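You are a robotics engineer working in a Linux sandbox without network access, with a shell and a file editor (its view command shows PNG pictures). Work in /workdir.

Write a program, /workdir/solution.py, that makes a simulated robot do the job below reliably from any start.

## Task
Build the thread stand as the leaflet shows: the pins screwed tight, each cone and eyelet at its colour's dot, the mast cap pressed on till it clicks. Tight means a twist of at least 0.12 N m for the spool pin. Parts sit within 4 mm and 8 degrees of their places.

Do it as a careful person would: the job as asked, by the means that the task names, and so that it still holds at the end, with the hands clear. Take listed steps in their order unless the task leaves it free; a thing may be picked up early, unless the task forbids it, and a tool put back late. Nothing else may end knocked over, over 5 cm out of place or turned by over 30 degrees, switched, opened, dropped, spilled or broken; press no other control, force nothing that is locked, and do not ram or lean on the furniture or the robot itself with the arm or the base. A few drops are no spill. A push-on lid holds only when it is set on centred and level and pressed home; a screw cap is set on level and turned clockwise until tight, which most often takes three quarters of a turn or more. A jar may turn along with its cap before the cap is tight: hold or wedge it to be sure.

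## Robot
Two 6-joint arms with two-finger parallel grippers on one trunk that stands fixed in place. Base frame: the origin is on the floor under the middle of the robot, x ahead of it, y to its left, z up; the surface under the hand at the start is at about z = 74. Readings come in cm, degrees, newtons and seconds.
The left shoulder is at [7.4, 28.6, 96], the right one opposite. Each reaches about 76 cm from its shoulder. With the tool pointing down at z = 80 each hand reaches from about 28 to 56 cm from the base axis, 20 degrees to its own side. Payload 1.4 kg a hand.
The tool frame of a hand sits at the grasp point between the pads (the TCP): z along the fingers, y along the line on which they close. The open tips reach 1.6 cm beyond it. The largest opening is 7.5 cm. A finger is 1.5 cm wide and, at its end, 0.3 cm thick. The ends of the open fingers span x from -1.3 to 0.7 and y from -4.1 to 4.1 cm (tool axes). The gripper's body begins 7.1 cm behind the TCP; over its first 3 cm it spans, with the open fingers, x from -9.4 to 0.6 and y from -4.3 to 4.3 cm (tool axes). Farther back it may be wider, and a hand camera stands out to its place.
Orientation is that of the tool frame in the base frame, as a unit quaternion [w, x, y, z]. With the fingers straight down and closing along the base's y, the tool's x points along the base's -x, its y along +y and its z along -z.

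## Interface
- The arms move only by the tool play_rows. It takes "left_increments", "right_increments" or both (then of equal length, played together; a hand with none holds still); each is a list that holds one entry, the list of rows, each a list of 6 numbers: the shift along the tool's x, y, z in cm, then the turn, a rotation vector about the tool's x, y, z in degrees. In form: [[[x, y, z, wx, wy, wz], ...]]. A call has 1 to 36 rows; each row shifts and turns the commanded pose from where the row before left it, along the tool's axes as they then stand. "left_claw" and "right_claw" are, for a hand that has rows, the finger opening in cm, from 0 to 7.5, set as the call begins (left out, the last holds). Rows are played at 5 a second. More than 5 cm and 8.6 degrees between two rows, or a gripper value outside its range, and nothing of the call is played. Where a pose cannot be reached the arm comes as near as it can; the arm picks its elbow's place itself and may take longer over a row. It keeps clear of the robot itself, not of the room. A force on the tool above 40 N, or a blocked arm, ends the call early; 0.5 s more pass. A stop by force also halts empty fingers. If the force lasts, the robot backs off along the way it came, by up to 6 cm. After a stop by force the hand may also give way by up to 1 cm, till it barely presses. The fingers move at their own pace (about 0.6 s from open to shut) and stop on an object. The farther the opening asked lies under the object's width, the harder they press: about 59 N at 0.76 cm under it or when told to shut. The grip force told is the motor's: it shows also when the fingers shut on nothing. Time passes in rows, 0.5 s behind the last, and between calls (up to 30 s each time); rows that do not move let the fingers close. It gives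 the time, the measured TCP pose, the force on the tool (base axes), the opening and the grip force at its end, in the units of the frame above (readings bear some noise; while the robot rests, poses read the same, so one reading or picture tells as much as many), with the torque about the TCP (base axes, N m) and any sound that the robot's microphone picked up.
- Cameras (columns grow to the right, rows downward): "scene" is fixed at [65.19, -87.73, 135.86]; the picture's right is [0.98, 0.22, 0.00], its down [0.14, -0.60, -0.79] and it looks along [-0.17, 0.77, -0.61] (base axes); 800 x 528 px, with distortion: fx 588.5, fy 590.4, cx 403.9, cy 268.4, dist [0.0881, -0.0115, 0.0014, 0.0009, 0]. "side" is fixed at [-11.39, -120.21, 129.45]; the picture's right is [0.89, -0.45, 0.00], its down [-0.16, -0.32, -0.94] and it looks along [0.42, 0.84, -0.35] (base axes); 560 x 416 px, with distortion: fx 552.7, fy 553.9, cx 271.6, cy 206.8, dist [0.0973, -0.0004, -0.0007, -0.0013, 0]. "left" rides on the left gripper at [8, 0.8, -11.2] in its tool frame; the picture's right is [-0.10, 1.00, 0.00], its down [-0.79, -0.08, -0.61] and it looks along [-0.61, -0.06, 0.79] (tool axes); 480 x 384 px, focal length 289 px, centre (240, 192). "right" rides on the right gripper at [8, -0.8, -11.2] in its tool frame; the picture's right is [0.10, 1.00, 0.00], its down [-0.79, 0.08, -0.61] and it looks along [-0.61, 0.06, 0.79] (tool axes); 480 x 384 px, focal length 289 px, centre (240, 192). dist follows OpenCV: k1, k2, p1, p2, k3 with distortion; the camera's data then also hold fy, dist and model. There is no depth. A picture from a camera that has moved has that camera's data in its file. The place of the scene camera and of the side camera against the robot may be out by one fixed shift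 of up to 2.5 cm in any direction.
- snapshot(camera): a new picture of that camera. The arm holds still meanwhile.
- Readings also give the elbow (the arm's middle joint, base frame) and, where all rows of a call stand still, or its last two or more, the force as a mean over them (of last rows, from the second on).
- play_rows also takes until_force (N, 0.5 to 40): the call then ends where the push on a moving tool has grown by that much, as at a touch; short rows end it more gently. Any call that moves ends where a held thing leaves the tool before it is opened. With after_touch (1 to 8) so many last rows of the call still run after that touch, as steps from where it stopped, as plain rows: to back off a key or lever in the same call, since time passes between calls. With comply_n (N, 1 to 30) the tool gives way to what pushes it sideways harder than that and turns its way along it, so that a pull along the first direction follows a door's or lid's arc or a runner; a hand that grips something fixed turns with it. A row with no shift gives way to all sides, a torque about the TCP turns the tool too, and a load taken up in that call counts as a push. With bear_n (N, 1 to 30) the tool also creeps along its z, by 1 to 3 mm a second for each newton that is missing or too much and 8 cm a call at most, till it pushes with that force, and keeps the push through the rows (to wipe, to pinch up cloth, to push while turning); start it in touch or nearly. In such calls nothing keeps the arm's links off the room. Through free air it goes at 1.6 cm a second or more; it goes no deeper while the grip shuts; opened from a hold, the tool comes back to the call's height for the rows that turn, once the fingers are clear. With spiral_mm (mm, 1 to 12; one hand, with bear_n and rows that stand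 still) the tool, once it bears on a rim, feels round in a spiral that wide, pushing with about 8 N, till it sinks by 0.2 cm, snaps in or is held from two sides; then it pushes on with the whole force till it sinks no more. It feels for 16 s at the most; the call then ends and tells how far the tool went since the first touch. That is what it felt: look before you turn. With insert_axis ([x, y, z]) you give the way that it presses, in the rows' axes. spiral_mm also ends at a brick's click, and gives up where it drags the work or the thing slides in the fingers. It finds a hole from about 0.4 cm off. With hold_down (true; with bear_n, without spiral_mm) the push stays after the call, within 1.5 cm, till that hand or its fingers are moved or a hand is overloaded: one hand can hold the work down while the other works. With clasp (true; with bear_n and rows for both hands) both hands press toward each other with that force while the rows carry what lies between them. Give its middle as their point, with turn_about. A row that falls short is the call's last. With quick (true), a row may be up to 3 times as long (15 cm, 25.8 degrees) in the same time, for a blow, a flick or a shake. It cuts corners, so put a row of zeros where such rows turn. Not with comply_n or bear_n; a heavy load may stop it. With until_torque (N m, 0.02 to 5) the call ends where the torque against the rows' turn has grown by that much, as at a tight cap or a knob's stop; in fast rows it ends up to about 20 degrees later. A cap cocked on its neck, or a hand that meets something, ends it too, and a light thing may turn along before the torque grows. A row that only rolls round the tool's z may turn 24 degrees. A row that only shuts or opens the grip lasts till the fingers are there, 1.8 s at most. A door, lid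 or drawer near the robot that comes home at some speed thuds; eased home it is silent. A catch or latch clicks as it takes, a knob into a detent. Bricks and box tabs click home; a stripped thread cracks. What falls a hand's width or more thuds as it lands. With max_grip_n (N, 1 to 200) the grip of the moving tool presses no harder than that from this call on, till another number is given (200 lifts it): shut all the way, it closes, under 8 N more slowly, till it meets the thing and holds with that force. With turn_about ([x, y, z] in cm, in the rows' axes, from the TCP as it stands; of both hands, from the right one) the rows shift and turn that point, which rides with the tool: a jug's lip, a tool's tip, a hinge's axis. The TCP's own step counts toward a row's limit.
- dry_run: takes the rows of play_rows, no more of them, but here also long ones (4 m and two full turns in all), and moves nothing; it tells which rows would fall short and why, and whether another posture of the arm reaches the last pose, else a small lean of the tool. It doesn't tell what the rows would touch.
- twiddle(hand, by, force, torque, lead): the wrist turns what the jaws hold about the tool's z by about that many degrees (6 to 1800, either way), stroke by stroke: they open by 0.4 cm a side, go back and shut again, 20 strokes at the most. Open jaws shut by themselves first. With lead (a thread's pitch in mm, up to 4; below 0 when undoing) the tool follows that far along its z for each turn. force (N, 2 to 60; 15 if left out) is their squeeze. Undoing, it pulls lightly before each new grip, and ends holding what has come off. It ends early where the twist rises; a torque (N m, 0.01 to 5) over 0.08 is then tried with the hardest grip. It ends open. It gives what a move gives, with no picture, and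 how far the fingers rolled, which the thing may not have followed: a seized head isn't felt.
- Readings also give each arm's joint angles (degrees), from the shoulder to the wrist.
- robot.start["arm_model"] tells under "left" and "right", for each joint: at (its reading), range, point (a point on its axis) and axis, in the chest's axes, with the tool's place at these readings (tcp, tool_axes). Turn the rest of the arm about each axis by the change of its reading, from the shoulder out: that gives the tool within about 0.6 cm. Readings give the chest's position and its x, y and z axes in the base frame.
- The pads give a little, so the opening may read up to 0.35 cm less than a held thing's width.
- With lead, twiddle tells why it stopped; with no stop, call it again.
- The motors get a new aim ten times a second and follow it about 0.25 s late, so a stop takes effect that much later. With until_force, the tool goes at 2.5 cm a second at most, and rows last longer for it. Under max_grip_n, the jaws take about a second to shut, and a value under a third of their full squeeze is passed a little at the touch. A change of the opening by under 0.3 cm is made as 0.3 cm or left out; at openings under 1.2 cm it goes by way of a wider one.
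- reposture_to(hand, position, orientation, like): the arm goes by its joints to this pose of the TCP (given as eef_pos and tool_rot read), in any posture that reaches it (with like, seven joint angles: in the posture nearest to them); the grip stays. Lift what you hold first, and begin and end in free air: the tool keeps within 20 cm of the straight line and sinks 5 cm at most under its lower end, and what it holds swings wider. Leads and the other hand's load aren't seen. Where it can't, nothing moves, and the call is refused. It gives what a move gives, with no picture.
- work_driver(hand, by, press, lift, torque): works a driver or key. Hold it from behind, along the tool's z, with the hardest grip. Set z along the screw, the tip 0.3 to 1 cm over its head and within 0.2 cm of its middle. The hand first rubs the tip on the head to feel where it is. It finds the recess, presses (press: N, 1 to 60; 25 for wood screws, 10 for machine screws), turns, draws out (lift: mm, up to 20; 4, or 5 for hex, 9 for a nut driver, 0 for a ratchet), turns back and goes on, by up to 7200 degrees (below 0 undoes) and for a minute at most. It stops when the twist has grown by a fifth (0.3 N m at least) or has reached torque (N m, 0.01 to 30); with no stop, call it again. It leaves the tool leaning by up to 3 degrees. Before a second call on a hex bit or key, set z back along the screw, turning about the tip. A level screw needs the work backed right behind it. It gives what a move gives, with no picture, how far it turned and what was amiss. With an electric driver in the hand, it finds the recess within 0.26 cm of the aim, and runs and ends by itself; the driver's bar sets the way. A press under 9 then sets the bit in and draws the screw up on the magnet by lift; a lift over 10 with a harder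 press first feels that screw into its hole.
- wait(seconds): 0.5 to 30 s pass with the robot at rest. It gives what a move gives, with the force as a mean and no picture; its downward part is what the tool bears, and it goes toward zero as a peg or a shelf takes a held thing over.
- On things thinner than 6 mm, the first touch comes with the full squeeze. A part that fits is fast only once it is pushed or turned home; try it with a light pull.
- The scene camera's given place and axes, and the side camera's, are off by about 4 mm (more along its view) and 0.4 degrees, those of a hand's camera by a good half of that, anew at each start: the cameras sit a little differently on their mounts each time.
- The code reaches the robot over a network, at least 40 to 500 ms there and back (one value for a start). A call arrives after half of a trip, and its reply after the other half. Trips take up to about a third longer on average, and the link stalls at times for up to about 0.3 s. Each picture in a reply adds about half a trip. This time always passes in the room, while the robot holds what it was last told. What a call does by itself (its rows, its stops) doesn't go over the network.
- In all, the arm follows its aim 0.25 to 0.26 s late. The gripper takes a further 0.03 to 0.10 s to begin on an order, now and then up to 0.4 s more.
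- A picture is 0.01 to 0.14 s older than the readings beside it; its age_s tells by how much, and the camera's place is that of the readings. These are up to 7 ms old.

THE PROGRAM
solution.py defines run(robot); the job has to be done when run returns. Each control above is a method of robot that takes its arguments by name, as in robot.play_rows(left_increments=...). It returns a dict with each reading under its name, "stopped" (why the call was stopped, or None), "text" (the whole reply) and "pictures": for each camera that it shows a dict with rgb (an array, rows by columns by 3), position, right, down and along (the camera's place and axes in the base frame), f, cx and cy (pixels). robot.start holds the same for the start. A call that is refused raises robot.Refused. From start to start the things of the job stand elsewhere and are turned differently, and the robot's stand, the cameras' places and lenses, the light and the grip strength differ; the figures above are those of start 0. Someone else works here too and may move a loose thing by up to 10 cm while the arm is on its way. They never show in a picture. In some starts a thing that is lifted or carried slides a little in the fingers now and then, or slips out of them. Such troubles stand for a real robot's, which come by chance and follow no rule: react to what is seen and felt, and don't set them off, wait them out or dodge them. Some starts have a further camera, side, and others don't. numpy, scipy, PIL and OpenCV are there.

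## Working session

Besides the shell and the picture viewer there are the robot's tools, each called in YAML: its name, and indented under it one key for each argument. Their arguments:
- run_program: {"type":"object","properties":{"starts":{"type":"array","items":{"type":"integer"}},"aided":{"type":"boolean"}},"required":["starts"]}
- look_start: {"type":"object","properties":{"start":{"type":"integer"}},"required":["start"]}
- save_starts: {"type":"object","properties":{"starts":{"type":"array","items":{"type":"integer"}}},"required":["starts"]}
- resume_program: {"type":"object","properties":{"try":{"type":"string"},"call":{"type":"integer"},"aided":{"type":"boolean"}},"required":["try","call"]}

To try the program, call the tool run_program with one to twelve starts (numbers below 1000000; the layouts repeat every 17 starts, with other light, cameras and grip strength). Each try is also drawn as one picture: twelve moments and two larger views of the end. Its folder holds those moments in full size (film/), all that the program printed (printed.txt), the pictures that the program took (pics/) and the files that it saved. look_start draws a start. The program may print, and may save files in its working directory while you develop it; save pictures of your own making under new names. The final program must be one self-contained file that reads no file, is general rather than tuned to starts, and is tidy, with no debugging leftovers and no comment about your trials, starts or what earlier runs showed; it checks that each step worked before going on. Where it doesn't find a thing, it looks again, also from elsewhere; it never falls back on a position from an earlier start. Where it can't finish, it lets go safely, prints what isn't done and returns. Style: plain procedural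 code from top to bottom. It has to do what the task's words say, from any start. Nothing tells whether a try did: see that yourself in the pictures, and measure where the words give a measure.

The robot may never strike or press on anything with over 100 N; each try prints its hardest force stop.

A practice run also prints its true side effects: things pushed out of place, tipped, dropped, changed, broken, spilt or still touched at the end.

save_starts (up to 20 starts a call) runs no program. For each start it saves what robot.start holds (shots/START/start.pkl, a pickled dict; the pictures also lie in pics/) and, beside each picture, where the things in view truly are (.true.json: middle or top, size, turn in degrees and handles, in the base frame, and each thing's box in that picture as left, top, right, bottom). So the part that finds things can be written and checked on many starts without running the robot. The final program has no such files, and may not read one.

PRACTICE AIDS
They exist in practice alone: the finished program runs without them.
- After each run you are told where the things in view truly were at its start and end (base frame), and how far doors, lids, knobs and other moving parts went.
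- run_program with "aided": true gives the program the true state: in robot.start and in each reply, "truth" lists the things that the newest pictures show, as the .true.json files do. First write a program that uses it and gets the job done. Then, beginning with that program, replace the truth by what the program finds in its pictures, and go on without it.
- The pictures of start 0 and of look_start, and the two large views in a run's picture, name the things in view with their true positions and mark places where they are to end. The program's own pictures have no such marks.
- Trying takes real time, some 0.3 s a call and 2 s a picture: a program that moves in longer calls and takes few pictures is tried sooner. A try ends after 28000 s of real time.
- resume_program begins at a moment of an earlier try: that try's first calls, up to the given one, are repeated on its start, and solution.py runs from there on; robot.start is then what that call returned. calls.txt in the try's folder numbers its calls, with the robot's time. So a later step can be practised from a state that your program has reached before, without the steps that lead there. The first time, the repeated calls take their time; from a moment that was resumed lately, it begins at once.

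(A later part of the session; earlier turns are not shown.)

View /workdir/runs/057_start160/film.png

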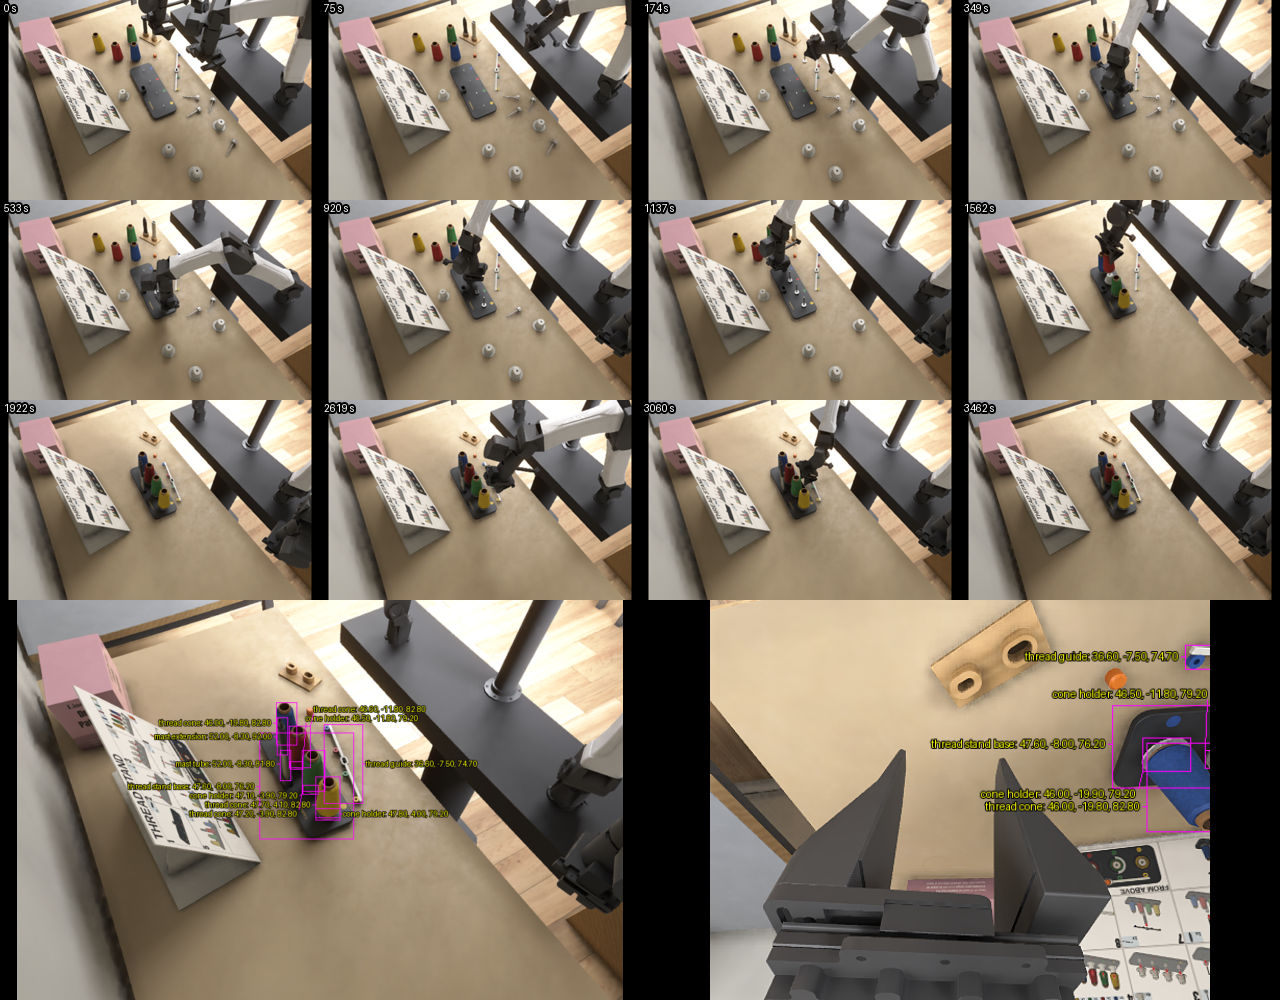

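View /workdir/runs/057_start166/film.png

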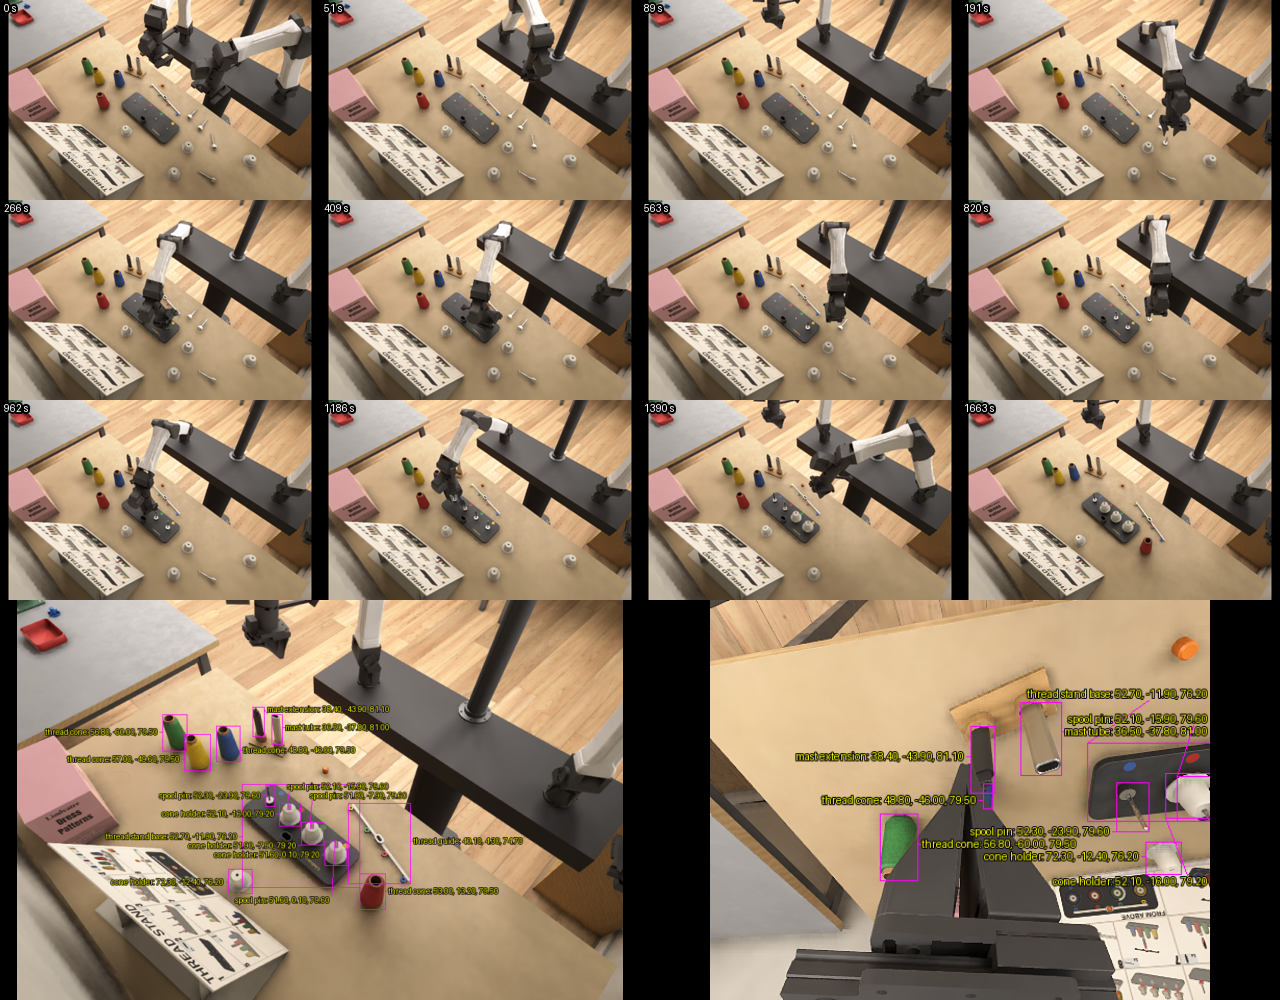

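```bash
cd /workdir && cat src/g_plan.py src/i_job.py
```

```text
# ---------------------------------------------------------------- keeping clear

# Balls round the hand that must keep off the robot's body: the middle in the tool's frame,
# the radius for the pose as read, by which the robot guards itself, and the radius for the true pose.
HAND_BALLS = np.array([[8.9, 0, -13.1, 3.25, 2.8], [4.8, 0, -14.2, 5.5, 3.5], [-4.4, 2.26, -5.7, 7.27, 5.8],
                       [-4.4, -2.26, -5.7, 7.27, 5.8], [0, 0, 0, 4.75, 3], [-4.4, 0, -16.6, 5, 4.8]])


def body_gap(hand, q):
    """How far the hand and the wrist stay from the trunk's beam and from their own arm's column."""
    T, *_, motor = arm_points(hand, q + joint_errors(hand, q))
    balls = [(A @ np.c_[HAND_BALLS[:, :3], np.ones(6)].T).swapaxes(-1, -2)[..., :3] for A in (forward(hand, q), T)]
    p = np.concatenate(balls + [motor[..., None, :]], -2)
    beam = norm(p - np.clip(p, [-20, -42.3, 80.7], [14.45, 42.3, 85.2]))
    column = norm(p - np.clip(p, shoulder(hand) - 11 * Z, shoulder(hand) + 1.6 * Z)) - 3.5
    return (np.minimum(beam, column) - np.r_[HAND_BALLS[:, 3], HAND_BALLS[:, 4], 4.8]).min(-1)


def awkwardness(hand, T):
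    """What it costs to stand at a pose: more near the joints' stops, infinite out of reach."""
    q = joints_for(hand, T, 2)
    room, gap = margin(q), body_gap(hand, q)
    cost = (6 / np.maximum(room, 1) + (25 / np.maximum(q[..., 2] - 13.8, 1)) ** 2 + (q[..., 4] / 60) ** 2
            + (q[..., 5] / 130) ** 2 + .7 * np.maximum(3 - gap, 0))
    return np.where(can_reach(hand, T) & (room > 1.5) & (gap > .8) & (T[..., 1, 3] * SIDE[hand] > -32), cost, np.inf)


def obstacles(*but):
    return np.r_[points_of([p for p in state['parts'] if not any(p is other for other in but)]), state['strange']]


def over_table(T, body):
    return (T[..., 2, :3] @ body[1].reshape(-1, 3).T).min(-1) + T[..., 2, 3] - TABLE


def gaps(hand, q, body, points):
    """How far each piece of the hand and the arm stays from the points, and last how far from the table."""
    T, elbow, bend, wrist, motor = arm_points(hand, q + joint_errors(hand, q))
    balls = np.array([wrist, motor, bend, .75 * bend + .25 * elbow, .5 * bend + .5 * elbow])
    near = np.r_[points[norm(points - (T[:3, 3] + wrist) / 2) < 24], [[0, 0, 0]]]
    inside = body[0][..., :3] @ apply(inv(T), near).T + body[0][..., 3:]
    return np.r_[inside.max(1).min(1), norm(near - balls[:, None]).min(1) - [4.8, 5.3, 4.5, 4.5, 4.5],
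                 min(over_table(T, body), balls[:, 2].min() - 4.5 - TABLE)]


def crowding(hand, T, rise, body, points):
    """What it costs to come straight down to a pose between the points."""
    d = np.min([gaps(hand, joints_for(hand, shifted(T, up * Z)), body, points)
                for up in np.linspace(0, rise, int(rise / 3) + 1)], 0)
    return np.inf if d.min() < .2 else (np.maximum(1.8 - d, 0) ** 2).sum() / 2


def raised(hand, q, body):
    """The posture with the shoulder drawn back till the hand passes over the loose parts."""
    while over_table(true_tool(hand, q), body) < 15 and q[1] > -40:
        q = q + [0, -2, .7, 0, 0, 0]
    return q


def hoisted(hand, q, body, height):
    """The posture with the hand straight above where it is, so high over the table, if the arm reaches there."""
    T = true_tool(hand, q)
    T = shifted(T, max(height - over_table(T, body), 0) * Z)
    return joints_for(hand, T) if np.isfinite(awkwardness(hand, T)) else q


def route(hand, goal, body, points, laden):
    """A path of joint readings that passes over and between the parts; a load is kept low where it can be."""
    def room(q):
        return min(gaps(hand, q, body, points).min(), body_gap(hand, q) - .5, margin(q) + 1)

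    start = joints(hand)
    random = np.random.default_rng(0)
    (a, room_a), (b, room_b) = ((forward(hand, q)[:3, 3], room(q)) for q in (start, goal))
    best = -np.inf, None
    plain = [[]] if norm(a - b) < 10 else []
    plain += [[hoisted(hand, q, body, height) for q in (start, goal)] for height in (4.5, 7.5, 11, 14.5) if laden]
    for attempt in range(-len(plain), 120):
        vias = [raised(hand, q, body) for q in (start, goal)] if attempt >= 0 else plain[attempt]
        if attempt > 0:
            vias.insert(1, np.mean(vias, 0))
            vias = [q + min(attempt / 20, 1.5) * size * random.normal([0, -3, 3, -2, 0, 0], [6, 7, 9, 9, 5, 5])
                    for q, size in zip(vias, (1, 1.5, 1))]
        stops = [start] + vias + [goal]
        path = [q for p, r in zip(stops, stops[1:]) for q in swing(hand, p, r, 3)]
        spare = 0
        for q, p in zip(path, forward(hand, np.array(path))[:, :3, 3]):
            spare = min(spare, room(q) - min(2.5, room_a + .15 * norm(p - a), room_b + .15 * norm(p - b)))
            if spare < best[0]:
                break
        best = max(best, (spare, path), key=lambda option: option[0])
        if best[0] > -.3:
            break
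    return best[1]


def lift(hand, height):
    """Goes up; where the arm can't go straight up, it slants in the plane between its fingers."""
    T, path = told(hand), []
    for up in np.linspace(0, height, int(np.ceil(height / 1.5)) + 1)[1:]:
        slants = np.array(sorted(np.linspace(-1, 1, 21), key=abs))
        poses = shifted(T, up * (Z + np.outer(slants, np.cross(T[:3, 1], Z))))
        postures = joints_for(hand, poses)
        room = np.minimum(margin(postures) - 2, body_gap(hand, postures)) * can_reach(hand, poses)
        if room.max() < .4:
            break
        path.append(postures[np.argmax(room >= .4)])
    play(hand, path)


def holding(part):
    return abs(width(part['hand']) - part['grasp']['across']) < .2 * part['grasp']['across'] + .2


def travel(hand, T, part=None, claw=None):
    """Goes to a pose by a clear way, with the part that the hand holds, if any."""
    for other in SIDE:
        if other != hand and state['busy'] == other:
            travel(other, parking(other))
    body = hand_body(max(width(hand), claw or 0), part)
    for _ in range(3):
        state['told'][hand], state['busy'] = read_pose(hand), hand
        path = route(hand, joints_for(hand, T), body, obstacles(part), part is not None)
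        away = len(path) // 2 * (claw == 0 and width(hand) > .5)          # fingers shut only when well away
        if play(hand, path[:away]) and play(hand, path[away:], claw) or part and not holding(part):
            break
        lift(hand, 3)


# ---------------------------------------------------------------- choosing how to move a part

SPOTS = np.array([[x, y, TABLE] for x in np.arange(26, 62, 4.5) for y in np.arange(-45, 46, 4.5)])


def holds_of(kind):
    return [(hand, g) for hand in SIDE for g in GRASPS[kind]]


def turns_of(kind):
    return pose(R=rot(Z, np.array(SPINS[kind])))


def rise_over(kind, P, T):
    """How far the hand rises from T to have its tips well over a part at P."""
    return np.maximum(apply(P, SKINS[kind])[:, 2].max() + 3.5 - T[..., 2, 3], 4.5)


def hold_costs(kind, P, shifts=np.zeros((1, 3)), rise=None):
    """The costs of holding a part at shifts of a pose: by shift, by hand and grasp, and by spin."""
    costs = np.full((len(shifts), 2 * len(GRASPS[kind]), len(SPINS[kind])), np.inf, np.float32)
    for k, (hand, g) in enumerate(holds_of(kind)):
        T = P @ turns_of(kind) @ g['pose']
        level = abs(T[:, 2, 1]) < g.get('roll', .4 if P[2, 2] > .9 else .1)
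        usable = level & (over_table(shifted(T, shifts[0]), g['body']) > .3)
        if usable.any():
            T = T[usable]
            up = np.outer(rise_over(kind, P, T) if rise is None else np.full(len(T), rise), Z)
            low, high = (awkwardness(hand, (pose(shifts)[:, None] @ A).reshape(-1, 4, 4)) for A in (T, shifted(T, up)))
            costs[:, k, usable] = (g['cost'] + .7 * low + .5 * high).reshape(len(shifts), -1)
    return costs


def free_places(part, points, shunned):
    """Poses at which a part can be laid down for a while, their tolls and their costs of holding."""
    kind = part['kind']
    if kind not in state['lays']:
        rests = rests_of(kind, 2)[::1 + (kind != 'guide')]
        state['lays'][kind] = (np.concatenate([shifted(rest, SPOTS) for rest in rests]),
                               np.concatenate([hold_costs(kind, rest, SPOTS) for rest in rests]))
    places, costs = state['lays'][kind]
    edge = cv2.distanceTransform((state['table'] & ~shunned).astype(np.uint8), cv2.DIST_L2, 5) * CELL
    cells = ((places[:, :2, :3] @ SKINS[kind][::3].T + places[:, :2, 3:]).swapaxes(1, 2) - GRID[0, 0, :2]) / CELL
    room = cv2.remap(np.minimum(edge - .5, distance_map(points)).astype(np.float32),
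                     cells[..., ::-1].astype(np.float32), None, cv2.INTER_LINEAR).min(1)
    unsteady = np.where(places[:, 2, 2] < .9, 2, dict(tube=4, extension=20).get(kind, 0))
    tolls = 4 + .6 * np.maximum(5 - room, 0) + unsteady + norm(places[:, :2, 3] - centre(part)[:2]) / 40
    return places[room > 1.5], tolls[room > 1.5], costs[room > 1.5]


def best_chain(costs, tolls, ends):
    """The cheapest moves (from, hold, to) from place 0 to one of the ends, and their cost."""
    total, came = np.r_[0, np.full(len(costs) - 1, np.inf)], np.zeros((len(costs), 2), int)
    for _ in range(4):
        lifted = total[:, None] + costs
        laid = lifted.min(0) + costs + tolls[:, None]
        hold, better = laid.argmin(1), laid.min(1) < total
        came[better] = np.c_[lifted.argmin(0)[hold], hold][better]
        total = np.minimum(total, laid.min(1))
    chain, place = [], ends[total[ends].argmin()]
    cost = total[place]
    while place and cost < np.inf:
        chain.insert(0, (*came[place], place))
        place = came[place][0]
    return chain, cost


def plan_move(part, seat=None, rise=0.0, hold=None, shunned=np.False_):
    """The next move of a part on its way to a seat, by way of free places where one grasp can't do it.

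    With no seat the part only goes to a free place outside the shunned cells of the table.
    """
    kind, points = part['kind'], obstacles(part)
    holds, turns = holds_of(kind), turns_of(kind)
    places, tolls, costs = free_places(part, points, shunned)
    places, tolls = np.r_[[part['pose'], part['pose'] if seat is None else seat], places], np.r_[0, 0, tolls]
    costs = np.r_[hold_costs(kind, places[0]), hold_costs(kind, places[1], rise=rise), costs] + 1.5
    for k, (hand, g) in enumerate(holds):
        makeshift = kind in ('holder', 'cap') and g['cost'] >= 2
        if seat is None or makeshift or hold and not (hand == hold[0] and g is hold[1]):
            costs[1, k] = np.inf
        if 'held' in part:
            costs[0, k] = 0 if hand == part['hand'] and g is part['grasp'] else np.inf
    least, checked = costs.min(2), {(0, k, 0) for k in range(len(holds)) if 'held' in part}
    while True:
        chain, cost = best_chain(least, tolls, np.arange(2, len(places)) if seat is None else np.array([1]))
        stances = {(n, k, costs[n, k].argmin()) for a, k, b in chain for n in (a, b)}
        if stances <= checked:
            break
        for n, k, spin in stances - checked:
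            T = places[n] @ turns[spin] @ holds[k][1]['pose']
            up = rise if n == 1 else rise_over(kind, places[n], T)
            plate = .6 * (points[:, 2:] < TABLE + 1.7) * (n == 0)          # the very tips may touch the base's plate
            costs[n, k, spin] += crowding(holds[k][0], T, up, holds[k][1]['body'], points - plate * Z) - 1.5
            least[n, k] = costs[n, k].min()
        checked |= stances
    if not chain:
        return dict(cost=np.inf)
    _, k, n = chain[0]
    return dict(cost=cost, part=part, hand=holds[k][0], grasp=holds[k][1], last=len(chain) == 1,
                turn=turns[costs[0, k].argmin()], place=places[n] @ turns[costs[n, k].argmin()])


# ---------------------------------------------------------------- the job

def map_table(views):
    """Notes where the parts and the free table are, and what else stands in the way."""
    coloured = table_coloured(views, state['base'])
    bare = bare_table(views, coloured & (GRID[..., 0] > 38) & (abs(GRID[..., 1]) < 48))
    parts = find_parts(views, state['base'], bare)
    for rack in [p for p in parts if p['kind'] == 'full_rack']:
        rack.update(kind='rack', racked=True)
        parts += [dict(kind=kind, pose=rack['pose'] @ T, racked=True) for kind, T in IN_RACK.items()]
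    cones = [p for p in parts if p['kind'] == 'cone']
    shares = [[painted(best_views(views, centre(p), 4), 'cone', p['pose'], c) for c in COLOURS] for p in cones]
    for i, j in zip(*linear_sum_assignment(np.reshape(shares, (-1, 4)), maximize=True)):
        cones[i]['colour'] = COLOURS[j]
    state['parts'] = parts
    away = distance_map(points_of(parts))
    foreign = cv2.blur((~coloured & (away > 1.5)).astype(np.float32), (13, 13)) > .45
    state['bare'] = bare & ~foreign
    table = (state['bare'] | (away < 3) & spanned(bare)) & (GRID[..., 0] > min(centre(p)[0] for p in parts) - 2.5)
    disc = cv2.getStructuringElement(cv2.MORPH_ELLIPSE, (17, 17))          # bridges the edges of shadows
    state['table'] = (cv2.morphologyEx(table.astype(np.uint8), cv2.MORPH_CLOSE, disc, borderValue=0) > 0) & ~foreign
    known = state['table'] | (away < 4.5) & ~foreign
    inside = cv2.distanceTransform((~known).astype(np.uint8), cv2.DIST_L2, 5) * CELL
    odd = (inside > 1) & (GRID[..., 0] > 55)
    state['strange'] = (GRID + np.minimum(1.6 * inside, 30)[..., None] * Z)[::2, ::2][odd[::2, ::2]]


def get_bearings():
    """Calibrates the arms on the base and maps the table."""
    fingers, views = {}, []
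    for hand in SIDE:
        travel(hand, parking(hand))
        fingers[hand] = max((measure_fingers(hand) for _ in range(2)), key=lambda m: m[1])
    for shift in ((0, 0, 0), (5, -8, 0), (5, 8, 0)):
        views += [view for hand in SIDE for view in survey(hand, shift)]
        found = find_base(views)
        if found:
            break
    else:
        raise RuntimeError("the base can't be found")
    base, sightings = found[0], [found[1]]
    base = calibrate(fingers, sightings, bundle(fingers, sightings, base))
    views += [view for view, _ in sightings[1:]]
    for view in views:
        view['eye'] = true_camera(view['hand'], view['q'])
    sightings = [(view, measure_base(view, base, 1)) for view in views
                 if in_sight(view, [apply(base, SKINS['base'])]).mean() > .7]
    state['base'] = dict(kind='base', pose=bundle(fingers, sightings, base), seat=np.eye(4))
    note('fingers', [round(m[1], 2) for m in fingers.values()], 'sightings', np.array([m[1] for _, m in sightings]))
    for view in views:
        view['eye'] = true_camera(view['hand'], view['q'])
    map_table(views)
    if len(state['parts']) < 2 + sum(map(len, SEATS.values())):
        map_table([view for hand in SIDE for view in survey(hand, (5, -8, 0))] + [view for view, _ in sightings])


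def seek_missing():
    """Looks for each part that the leaflet names and the map lacks."""
    for kind, places in SEATS.items():
        for colour in COLOURS[:len(places)]:
            known = [p for p in state['parts'] if p['kind'] == kind and p.get('colour', colour) == colour]
            if len(known) < (1 if kind == 'cone' else len(places)):
                part = dict(kind=kind, pose=np.zeros((4, 4)), **dict(colour=colour) if kind == 'cone' else {})
                seek(part)
                state['parts'].append(part)


def built(kind, place):
    """The part of a kind that sits at a place on the base, if any."""
    return next((p for p in state['parts'] if p['kind'] == kind and 'seat' in p
                 and norm((p['seat'][:3, 3] - place)[:2]) < 1), None)


def next_job():
    """The parts, their target and its place that the leaflet has next: the hardest stud, else the handiest part."""
    B = state['base']['pose']
    for kind, under in dict(pin=None, holder='pin', cone='pin', tube=None, extension='tube', guide='extension',
                            cap='extension').items():
        jobs = [([p for p in loose(kind) if p.get('colour', colour) == colour],
                 built(under, place) or state['base'], place)
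                for colour, place in zip(COLOURS, SEATS[kind]) if not built(kind, place)]
        if kind == 'pin':
            jobs.sort(key=lambda job: best_stroke(B @ pose(job[2]))[0])
        if kind == 'cone':
            jobs.sort(key=lambda job: plan_move(job[0][0], B @ pose(job[2]), ENTRIES[kind][1])['cost'])
        if jobs:
            return jobs[0]


def build():
    """Fits the parts one by one, and looks after each whether all that is built still holds."""
    for _ in range(40):
        check_stand()
        if not built('tube', SOCKET):
            draw_base(1.5 if any(built('pin', place) for place in STUDS) else 0)
        job = next_job()
        if not job:
            return
        put_on(*job)
        report(job[0][0])
    raise RuntimeError('a part would not go on or stay on')


def clear_hands():
    """Lays down or lets go of what a hand still holds, and takes the hand away from the work."""
    for part in [p for p in state['parts'] if 'held' in p]:
        if 'seat' not in part and not part.get('slack'):
            try:
                put_aside([part])
            except RuntimeError as trouble:
                print('Held up:', trouble)
        if 'held' in part:
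            let_go(part, 8)
    if state['busy']:
        travel(state['busy'], parking(state['busy']))


def run(robot):
    begin(robot)
    for _ in range(3):
        try:
            find_stand() if 'table' in state else get_bearings()
            seek_missing()
            build()
            break
        except (RuntimeError, ValueError, LookupError, robot.Refused) as trouble:
            print('Held up:', trouble)
        finally:
            clear_hands()
    left = [f'{count} x {kind}' for kind, places in SEATS.items()
            if (count := sum(not built(kind, place) for place in places))]
    left += ['a pin is not felt to be tight'] * any(p.get('slack') for p in state['parts'])
    print('Not done: ' + ', '.join(left) if left else 'The thread stand is built.')
```

```bash
cd /workdir && sed -n 1,330p src/h_do.py
```

```text
# ---------------------------------------------------------------- looking for a part again

UP_THE_PIN = np.array([(x, y, z) for x in (-.5, 0, .5) for y in (-.5, 0, .5) for z in np.arange(0, 7, .3)])


def survey(hand, shift=(0, 0, 0)):
    """Pictures of the hand's half of the table."""
    return [watch(hand, np.array([x, y * SIDE[hand], TABLE]) + shift, distance, tilt)
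            for x, y, tilt, distance in ((32, 45, -3, 36), (44, 38, 8, 38), (58, 54, 24, 42), (66, 33, 26, 42),
                                         (64, 8, 26, 42), (46, 6, 10, 38), (31, -4, -6, 36), (32, 22, -6, 36))]


def watch(hand, target, distance, tilt, aside=0):
    """A picture of a place, taken as nearly as wished as the arm and the room allow."""
    options = [(aim(hand, target, distance + d, .6 * bearing(hand, target) + aside + a, tilt + t),
                abs(d) / 2 + abs(a) / 10 + abs(t) / 3)
               for d in (-6, 0, 6, 12) for a in (-30, 0, 30) for t in range(-12, 49, 6)]
    poses = np.array([T for T, _ in options])
    costs = np.array([cost for _, cost in options]) + .3 * awkwardness(hand, poses)
    body, points = hand_body(0), obstacles()
    for i in np.argsort(costs)[:np.isfinite(costs).sum()]:
        if over_table(poses[i], body) > 15 and gaps(hand, joints_for(hand, poses[i]), body, points).min() > 2.5:
            travel(hand, poses[i], claw=0)
            break
    return look(hand)


def look_down_on(hand, p, distance, aside=0):
    return watch(hand, p, distance, np.clip(radius(hand, p) - 32, -5, 40), aside)


def views_around(p):
    hands = [hand for hand in SIDE if p[1] * SIDE[hand] > -8]
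    return [look_down_on(hand, p, 34, aside)
            for hand in hands for aside in ((0,), (-30, 30))[len(hands) == 1]]


def without(view, parts):
    """A view in which the edges of the base and of the given parts are wiped out."""
    known = np.zeros(view['mask'].shape, np.uint8)
    for u, v in marks(view, BASE, inv(view['eye']) @ state['base']['pose'])[1].astype(int):
        cv2.circle(known, (u, v), 4, 1, -1)
    for p in parts:
        known |= silhouette(view, SHAPES[p['kind']], inv(view['eye']) @ p['pose'], 3)
    steel = (known == 0) & ~silhouette(view, BASE, inv(view['eye']) @ state['base']['pose'], 4)
    return dict(view, directions=edge_directions(view) * (known == 0)[..., None], grey=greyness(view) * steel)


def off_plate(points):
    """How far points lie, in plan, outside the base's plate."""
    return norm(np.maximum(abs(apply(inv(state['base']['pose']), points)[..., :2]) - [14.4, 4.13], 0)) - 2


def supported(part):
    """How well a part rests on the base's plate, or on its edge, without floating or sinking in: from 0 to 1."""
    points = points_of([part])[:-1]
    over = points[off_plate(points) < 0, 2] - TABLE - 1.6
    return np.clip(1.6 - 2 * abs(over.min(initial=9)), 0, 1)


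def caught(views, kind, about, tilts, places):
    """The likeliest way in which a part is caught askew, with the point of its axis at about on one of the places."""
    middle = places.mean(0)
    views = best_views(views, middle + (4 - about) * Z, 4) or views[:1]
    leaning = [pose(middle, rot(Z, a) @ rot(X, tilt)) @ pose(-about * Z)
               for tilt in tilts for a in np.linspace(0, 360, int(4 + 32 * np.sin(np.radians(tilt))), endpoint=False)]
    scores = np.array([rating([on_edges(view, SHAPES[kind], T, places - middle) for view in views]) for T in leaning])
    found = [locate(views, SHAPES[kind], shifted(leaning[k], places[scores[k].argmax()] - middle),
                    [.5, .5, .4, 5, 5, 5])[0] for k in np.argsort(-scores.max(1))[:4]]
    return max((dict(kind=kind, pose=P, score=.85 * likeness(views, kind, P), hanging=True) for P in found),
               key=lambda part: part['score'])


def caught_cone(views, colour):
    """The likeliest way in which a cone leans on the stand, sought where the views show most of its colour."""
    space = GRID[::2, ::2][off_plate(GRID[::2, ::2]) < 6][:, None] + np.outer(np.arange(2, 14), Z)
    share = sum(paint_at(view, colour, space) for view in views) / (sum(in_sight(view, space) for view in views) + 1)
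    middle = space[share >= .8 * share.max()].mean(0)
    return caught(views, 'cone', 5.5, range(0, 100, 9), middle + .5 * (np.argwhere(np.ones((9, 9, 9))) - 4))


def strays(kind, views, allowed, others):
    """Parts of a kind that the views may show on the allowed cells: on the table, on the base's plate or its edge."""
    wiped, to_plate = [without(view, others) for view in views], off_plate(GRID)
    if kind == 'guide':
        return find_guide(wiped, allowed & (to_plate >= .3))
    bare, rests = bare_table(views, state['bare']), rests_of(kind, 3)
    taken = cv2.dilate((~bare).astype(np.uint8), np.ones((3, 3))) > 0
    found = candidates(wiped, kind, rests, allowed & taken & (to_plate >= .3), 14)
    for p in found if kind == 'pin' else []:
        p['score'] *= standing_free(p, others + [state['base']], bare)
    lying = [rest for rest in rests if abs(rest[2, 2]) < .5 and SKINS[kind][:, 2].max() > 7]
    leaning = [pose(R=rot(np.cross(rest[:3, 2], Z), tip)) @ rest for rest in lying for tip in (-11, 11)]
    raised_up = (candidates(wiped, kind, rests, allowed & (to_plate < 2.5), 6, 1.6)
                 + candidates(wiped, kind, leaning, allowed & (to_plate > 0) & (to_plate < 5), 6, .85))
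    return found + [dict(p, score=.85 * p['score'] * supported(p)) for p in raised_up]


def cap_pose(views, middle):
    """How a cap lies whose middle is known."""
    views = best_views(views, middle, 3)
    ways = [locate(views, CAP, shifted(rest, middle - .9 * Z), [.3, .3, .05, 0, 0, 8 * (abs(rest[2, 2]) < .5)], .5)
            for rest in rests_of('cap', 3)]
    return max(ways, key=lambda way: way[1] * right_way_round(views, way[0]))[0]


def spot(part, views, allowed, least):
    """Finds a part on the allowed cells, in the rack or caught on a pin. Tells whether it is seen well enough."""
    kind, others = part['kind'], [p for p in state['parts'] if p is not part and p is not state['base']]
    top = (state['table'] | state['bare']) & WITHIN_REACH
    found = strays(kind, views, (allowed | (kind == 'guide')) & top & (distance_map(points_of(others)) > .5), others)
    for p in found:
        on_top = top[distance_map(points_of([p])) < .6].mean()
        p['score'] *= (np.mean(apart(p, others) < .7) < .3) * on_top ** (1 if kind in ('cone', 'holder') else 3)
    for rack in find_rack(views, allowed & top)[:1] if kind in IN_RACK else []:
        P = rack['pose'] @ IN_RACK[kind]
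        found.append(dict(kind=kind, pose=P, rack=rack['pose'],
                          score=1.3 * likeness(best_views(views, P[:3, 3], 6), kind, P)))
    if kind in SLIDES_FROM:
        found += [caught(views, kind, 0, range(0, 43, 7), apply(state['base']['pose'], at) + UP_THE_PIN)
                  for at in SEATS[kind] if built('pin', at) and not built(kind, at)]
    if kind == 'cone':
        found.append(caught_cone(views, part['colour']))
    for p in found:
        if 'colour' in part:
            p['score'] *= min(1, 2 * painted(views, kind, p['pose'], part['colour']))
        p['score'] *= .6 ** sum(norm(centre(p) - place) < 1 for place in part.get('missed', []))
        p['score'] *= .75 if part['pose'].any() and norm((centre(p) - centre(part))[:2]) > 16 else 1
    best = max(found, key=lambda p: p['score'], default=dict(score=0))
    note('spot', kind, [(centre(p).round(1).tolist(), round(float(p['pose'][2, 2]), 1), round(float(p['score']), 2)) for p in sorted(found, key=lambda p: -p['score'])[:3]])
    if best['score'] < least:
        return False
    part.update(pose=cap_pose(views, centre(best)) if kind == 'cap' else best['pose'],
                spotted=True, racked='rack' in best, hanging='hanging' in best)
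    if part['racked'] and not loose('rack'):
        state['parts'].append(dict(kind='rack', racked=True))
    for p in state['parts']:
        if part['racked'] and p.get('racked'):
            p['pose'] = best['rack'] @ IN_RACK.get(p['kind'], np.eye(4))
    return True


def seek(part):
    """Looks for a part that is not where it was thought to be: near by, and then everywhere."""
    views = views_around(centre(part)) if part['pose'].any() else []
    if views and spot(part, views, norm((GRID - centre(part))[..., :2]) < 18, .28):
        return
    for shift in ((0, 0, 0), (5, -8, 0)):
        views += [view for hand in SIDE for view in survey(hand, shift)]
        if spot(part, views, WITHIN_REACH, .16):
            return
    raise RuntimeError(f"the {part['kind']} can't be found")


def stand(target=None):
    """The shape of what is built, in the base's frame. With a target, all else only hides things."""
    return sum((posed(SHAPES[p['kind']], p['seat'], target is None or p is target)
                for p in state['parts'] if 'seat' in p), [])


def fix(part, seat):
    part.update(seat=seat, pose=state['base']['pose'] @ seat)


def move_stand(B):
    state['base']['pose'] = upright(*B[:2, 3], heading(B[:, 0]))
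    for part in [p for p in state['parts'] if 'seat' in p]:
        fix(part, part['seat'])


def see_stand(view, guess, search, in_front=()):
    return locate([view], stand() + list(in_front), guess, np.array([.5, .5, .15, .3, .3, 1.3]) * search, search)


def find_stand():
    """Measures anew where the base stands."""
    guess = state['base']['pose']
    for attempt in range(3):
        views = views_around(guess[:3, 3]) if attempt < 2 else survey('left') + survey('right')
        guess = (attempt and find_base(views) or [guess])[0]
        seen = [see_stand(view, guess, 2.5) for view in best_views(views, guess[:3, 3], 3)]
        seen = [see_stand(view, B, 1) for view, (B, _) in zip(best_views(views, guess[:3, 3], 3), seen)]
        note('stand', [(untwist(inv(guess) @ B).round(2).tolist(), round(float(m), 2)) for B, m in seen])
        seen = [B for B, match in seen if match > .6]
        if seen:
            return move_stand(np.mean(seen, 0))
    raise RuntimeError("the base can't be found")


# ---------------------------------------------------------------- handling parts

def let_go(part, rise):
    hand = part['hand']
    grip(hand, max(part['grasp']['across'], width(hand)) + 1.4)
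    del part['held']
    state['told'][hand] = read_pose(hand)
    lift(hand, rise)


def dropped(part):
    """Tells whether the hand has lost its part; if so, the part is looked for."""
    if holding(part):
        return False
    below = here(part['hand']) @ part['held']
    note('DROPPED', part['kind'], below[:3, 3], F(part['hand']))
    part['pose'] = shifted(below, (TABLE - below[2, 3]) * Z)
    let_go(part, 7)
    seek(part)
    return True


def look_again(part):
    """Looks for a part that is not where the hand came for it."""
    part.setdefault('missed', []).append(centre(part))
    find_stand() if part['kind'] == 'base' else seek(part)


def reach_down(move):
    """Looks at a part from above and lowers the open hand round it. Tells whether it was where expected."""
    part, hand, g = move['part'], move['hand'], move['grasp']
    kind, G = part['kind'], move['turn'] @ g['pose']
    above = shifted(part['pose'] @ G, rise_over(kind, part['pose'], part['pose'] @ G) * Z)
    _, down, along = apply(inv(above @ state['mount'][hand]), part['pose'][:3, 3])
    views = [] if down > -.55 * along or kind == 'base' else [look_down_on(hand, centre(part), 26)]
    travel(hand, above, claw=g['opening'])
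    views.append(look(hand))
    if kind == 'pin' and off_plate(points_of([part])).min() < 4:          # a nut doesn't show against the plate
        views = [dict(without(view, []), least_nut=.3) for view in views]
    turn = dict(base=2, guide=6).get(kind, 6 * (part['pose'][2, 2] < .9))
    P = locate(views, SHAPES[kind], part['pose'], [.6, .6, .12, 0, 0, turn], 2)[0]
    note('take', kind, hand, len(views), untwist(inv(part['pose']) @ P)[[0, 1, 2, 4, 5]], likeness(views, kind, P))
    off = norm((P - part['pose'])[:2, 3])
    faint = part.pop('spotted', False) and off < .6 and (kind == 'pin' or part.get('missed'))
    if likeness(views, kind, P) < (.2 if faint else .3) or part.get('racked') and off > 1.2:
        look_again(part)
        return False
    part['pose'] = shifted(P, (part['pose'] - P)[2, 3] * Z)
    if off > 1.2 or not np.isfinite(awkwardness(hand, P @ G)):
        return False
    T = P @ G
    if straight(hand, shifted(T, 1.8 * Z), step=1.5, until_force=20):
        settle(hand, shifted(T, 1.8 * Z), .1)
        straight(hand, shifted(T, -.2 * Z * (g['across'] < 1)), step=.7)
    if height_over(hand, T) > 1:
        note('BLOCKED on the way down', height_over(hand, T))
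        lift(hand, 6)
        look_again(part)
        return False
    held = inv(here(hand)) @ P @ move['turn']
    part.update(hand=hand, grasp=g, held=shifted(held, -(held @ g['pose'])[1, 3] * Y), missed=[], racked=False)
    note(' down', (here(hand) - T)[:3, 3], F(hand))
    return True


def take(move):
    """Picks a part up. Tells whether that worked; if not, the part's place has been looked up anew."""
    if not reach_down(move):
        return False
    squeeze(move['hand'], SQUEEZE[move['part']['kind']])
    if holding(move['part']):
        lift(move['hand'], 8 if move['part'].pop('hanging', False) else 4.5)
    return not dropped(move['part'])


def look_in_hand(part):
    """Measures how a part lies in the hand, where it may have slid or pivoted. Gives the picture."""
    view, C, kind = look(part['hand']), tool_in_camera(part['hand']), part['kind']
    shape, T = (HELD_GUIDE if kind == 'guide' else SHAPES[kind]), view['eye'] @ C
    axis = part['held'][:3, 2] * [1, 0, 1] / norm(part['held'][::2, 2])
    A = pose(R=np.c_[np.cross(Y, axis), Y, axis])

    def refine(held):
        x, match, _ = fit([(view, shape, lambda x: C @ A @ twist(x) @ inv(A) @ held)],
                          [.25, .08, .15, 1.5, 3, 1.5], 5)
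        return match, A @ twist(x) @ inv(A) @ held

    match, held = refine(part['held'])
    if match < .65:
        slides = np.array([(x, 0, z) for x in np.arange(-1.6, 1.7, .1) for z in np.arange(-1.6, 1.7, .1)])
        pivoted = [twist([0, 0, 0, 0, a, 0]) @ part['held'] for a in range(-40, 41, 4)]
        scores = np.array([rating([on_edges(view, shape, T @ H, slides @ T[:3, :3].T)]) for H in pivoted])
        scores *= 1 - .05 * norm(slides) ** 2
        others = [refine(shifted(pivoted[k], slides[scores[k].argmax()])) for k in np.argsort(-scores.max(1))[:4]]
        other = max(others, key=lambda option: option[0])
        if other[0] > max(match + .15, .6):
            match, held = other
    note(' held', untwist(held @ inv(part['held'])), match)
    if match > .3:
        part['held'] = held
    return view


def fits_at(part, T):
    """Whether the hand that holds a part can stand at T."""
    hand = part['hand']
    return (np.isfinite(awkwardness(hand, T))
            and gaps(hand, joints_for(hand, T), hand_body(width(hand)), obstacles(part)).min() > -.2)


def set_down(move):
    part, hand, P = move['part'], move['hand'], move['place']
    T = P @ move['grasp']['pose']
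    travel(hand, shifted(T, 3.5 * Z), part)
    if not dropped(part):
        look_in_hand(part)
        if fits_at(part, P @ inv(part['held'])):
            T = P @ inv(part['held'])
        T = shifted(T, (points_of([dict(part, pose=P)])[:-1, 2].min()
                        - apply(T @ part['held'], SKINS[part['kind']])[:, 2].min()) * Z)
        straight(hand, shifted(T, 1.5 * Z), step=1)
        straight(hand, shifted(T, -.2 * Z), step=.5)
        note(' set', (here(hand) - T)[:3, 3], F(hand))
        straight(hand, shifted(T, (here(hand) - T)[2, 3] * Z))
        part['pose'] = P
        let_go(part, rise_over(part['kind'], P, T))


def loose(*kinds):
    return [p for p in state['parts'] if p['kind'] in kinds and 'seat' not in p]


def put_aside(parts, keep_off=np.zeros((0, 3)), by=0):
    """Moves the first of the parts that can be moved to a free place, clear by so much of the points keep_off."""
    for part in parts:
        move = plan_move(part, shunned=distance_map(np.r_[keep_off, [[0, 0, 0]]]) < by)
        if move['cost'] < np.inf:
            note('aside', part['kind'], move['cost'], centre(part), move['place'][:3, 3])
            if 'held' in part or take(move):
```

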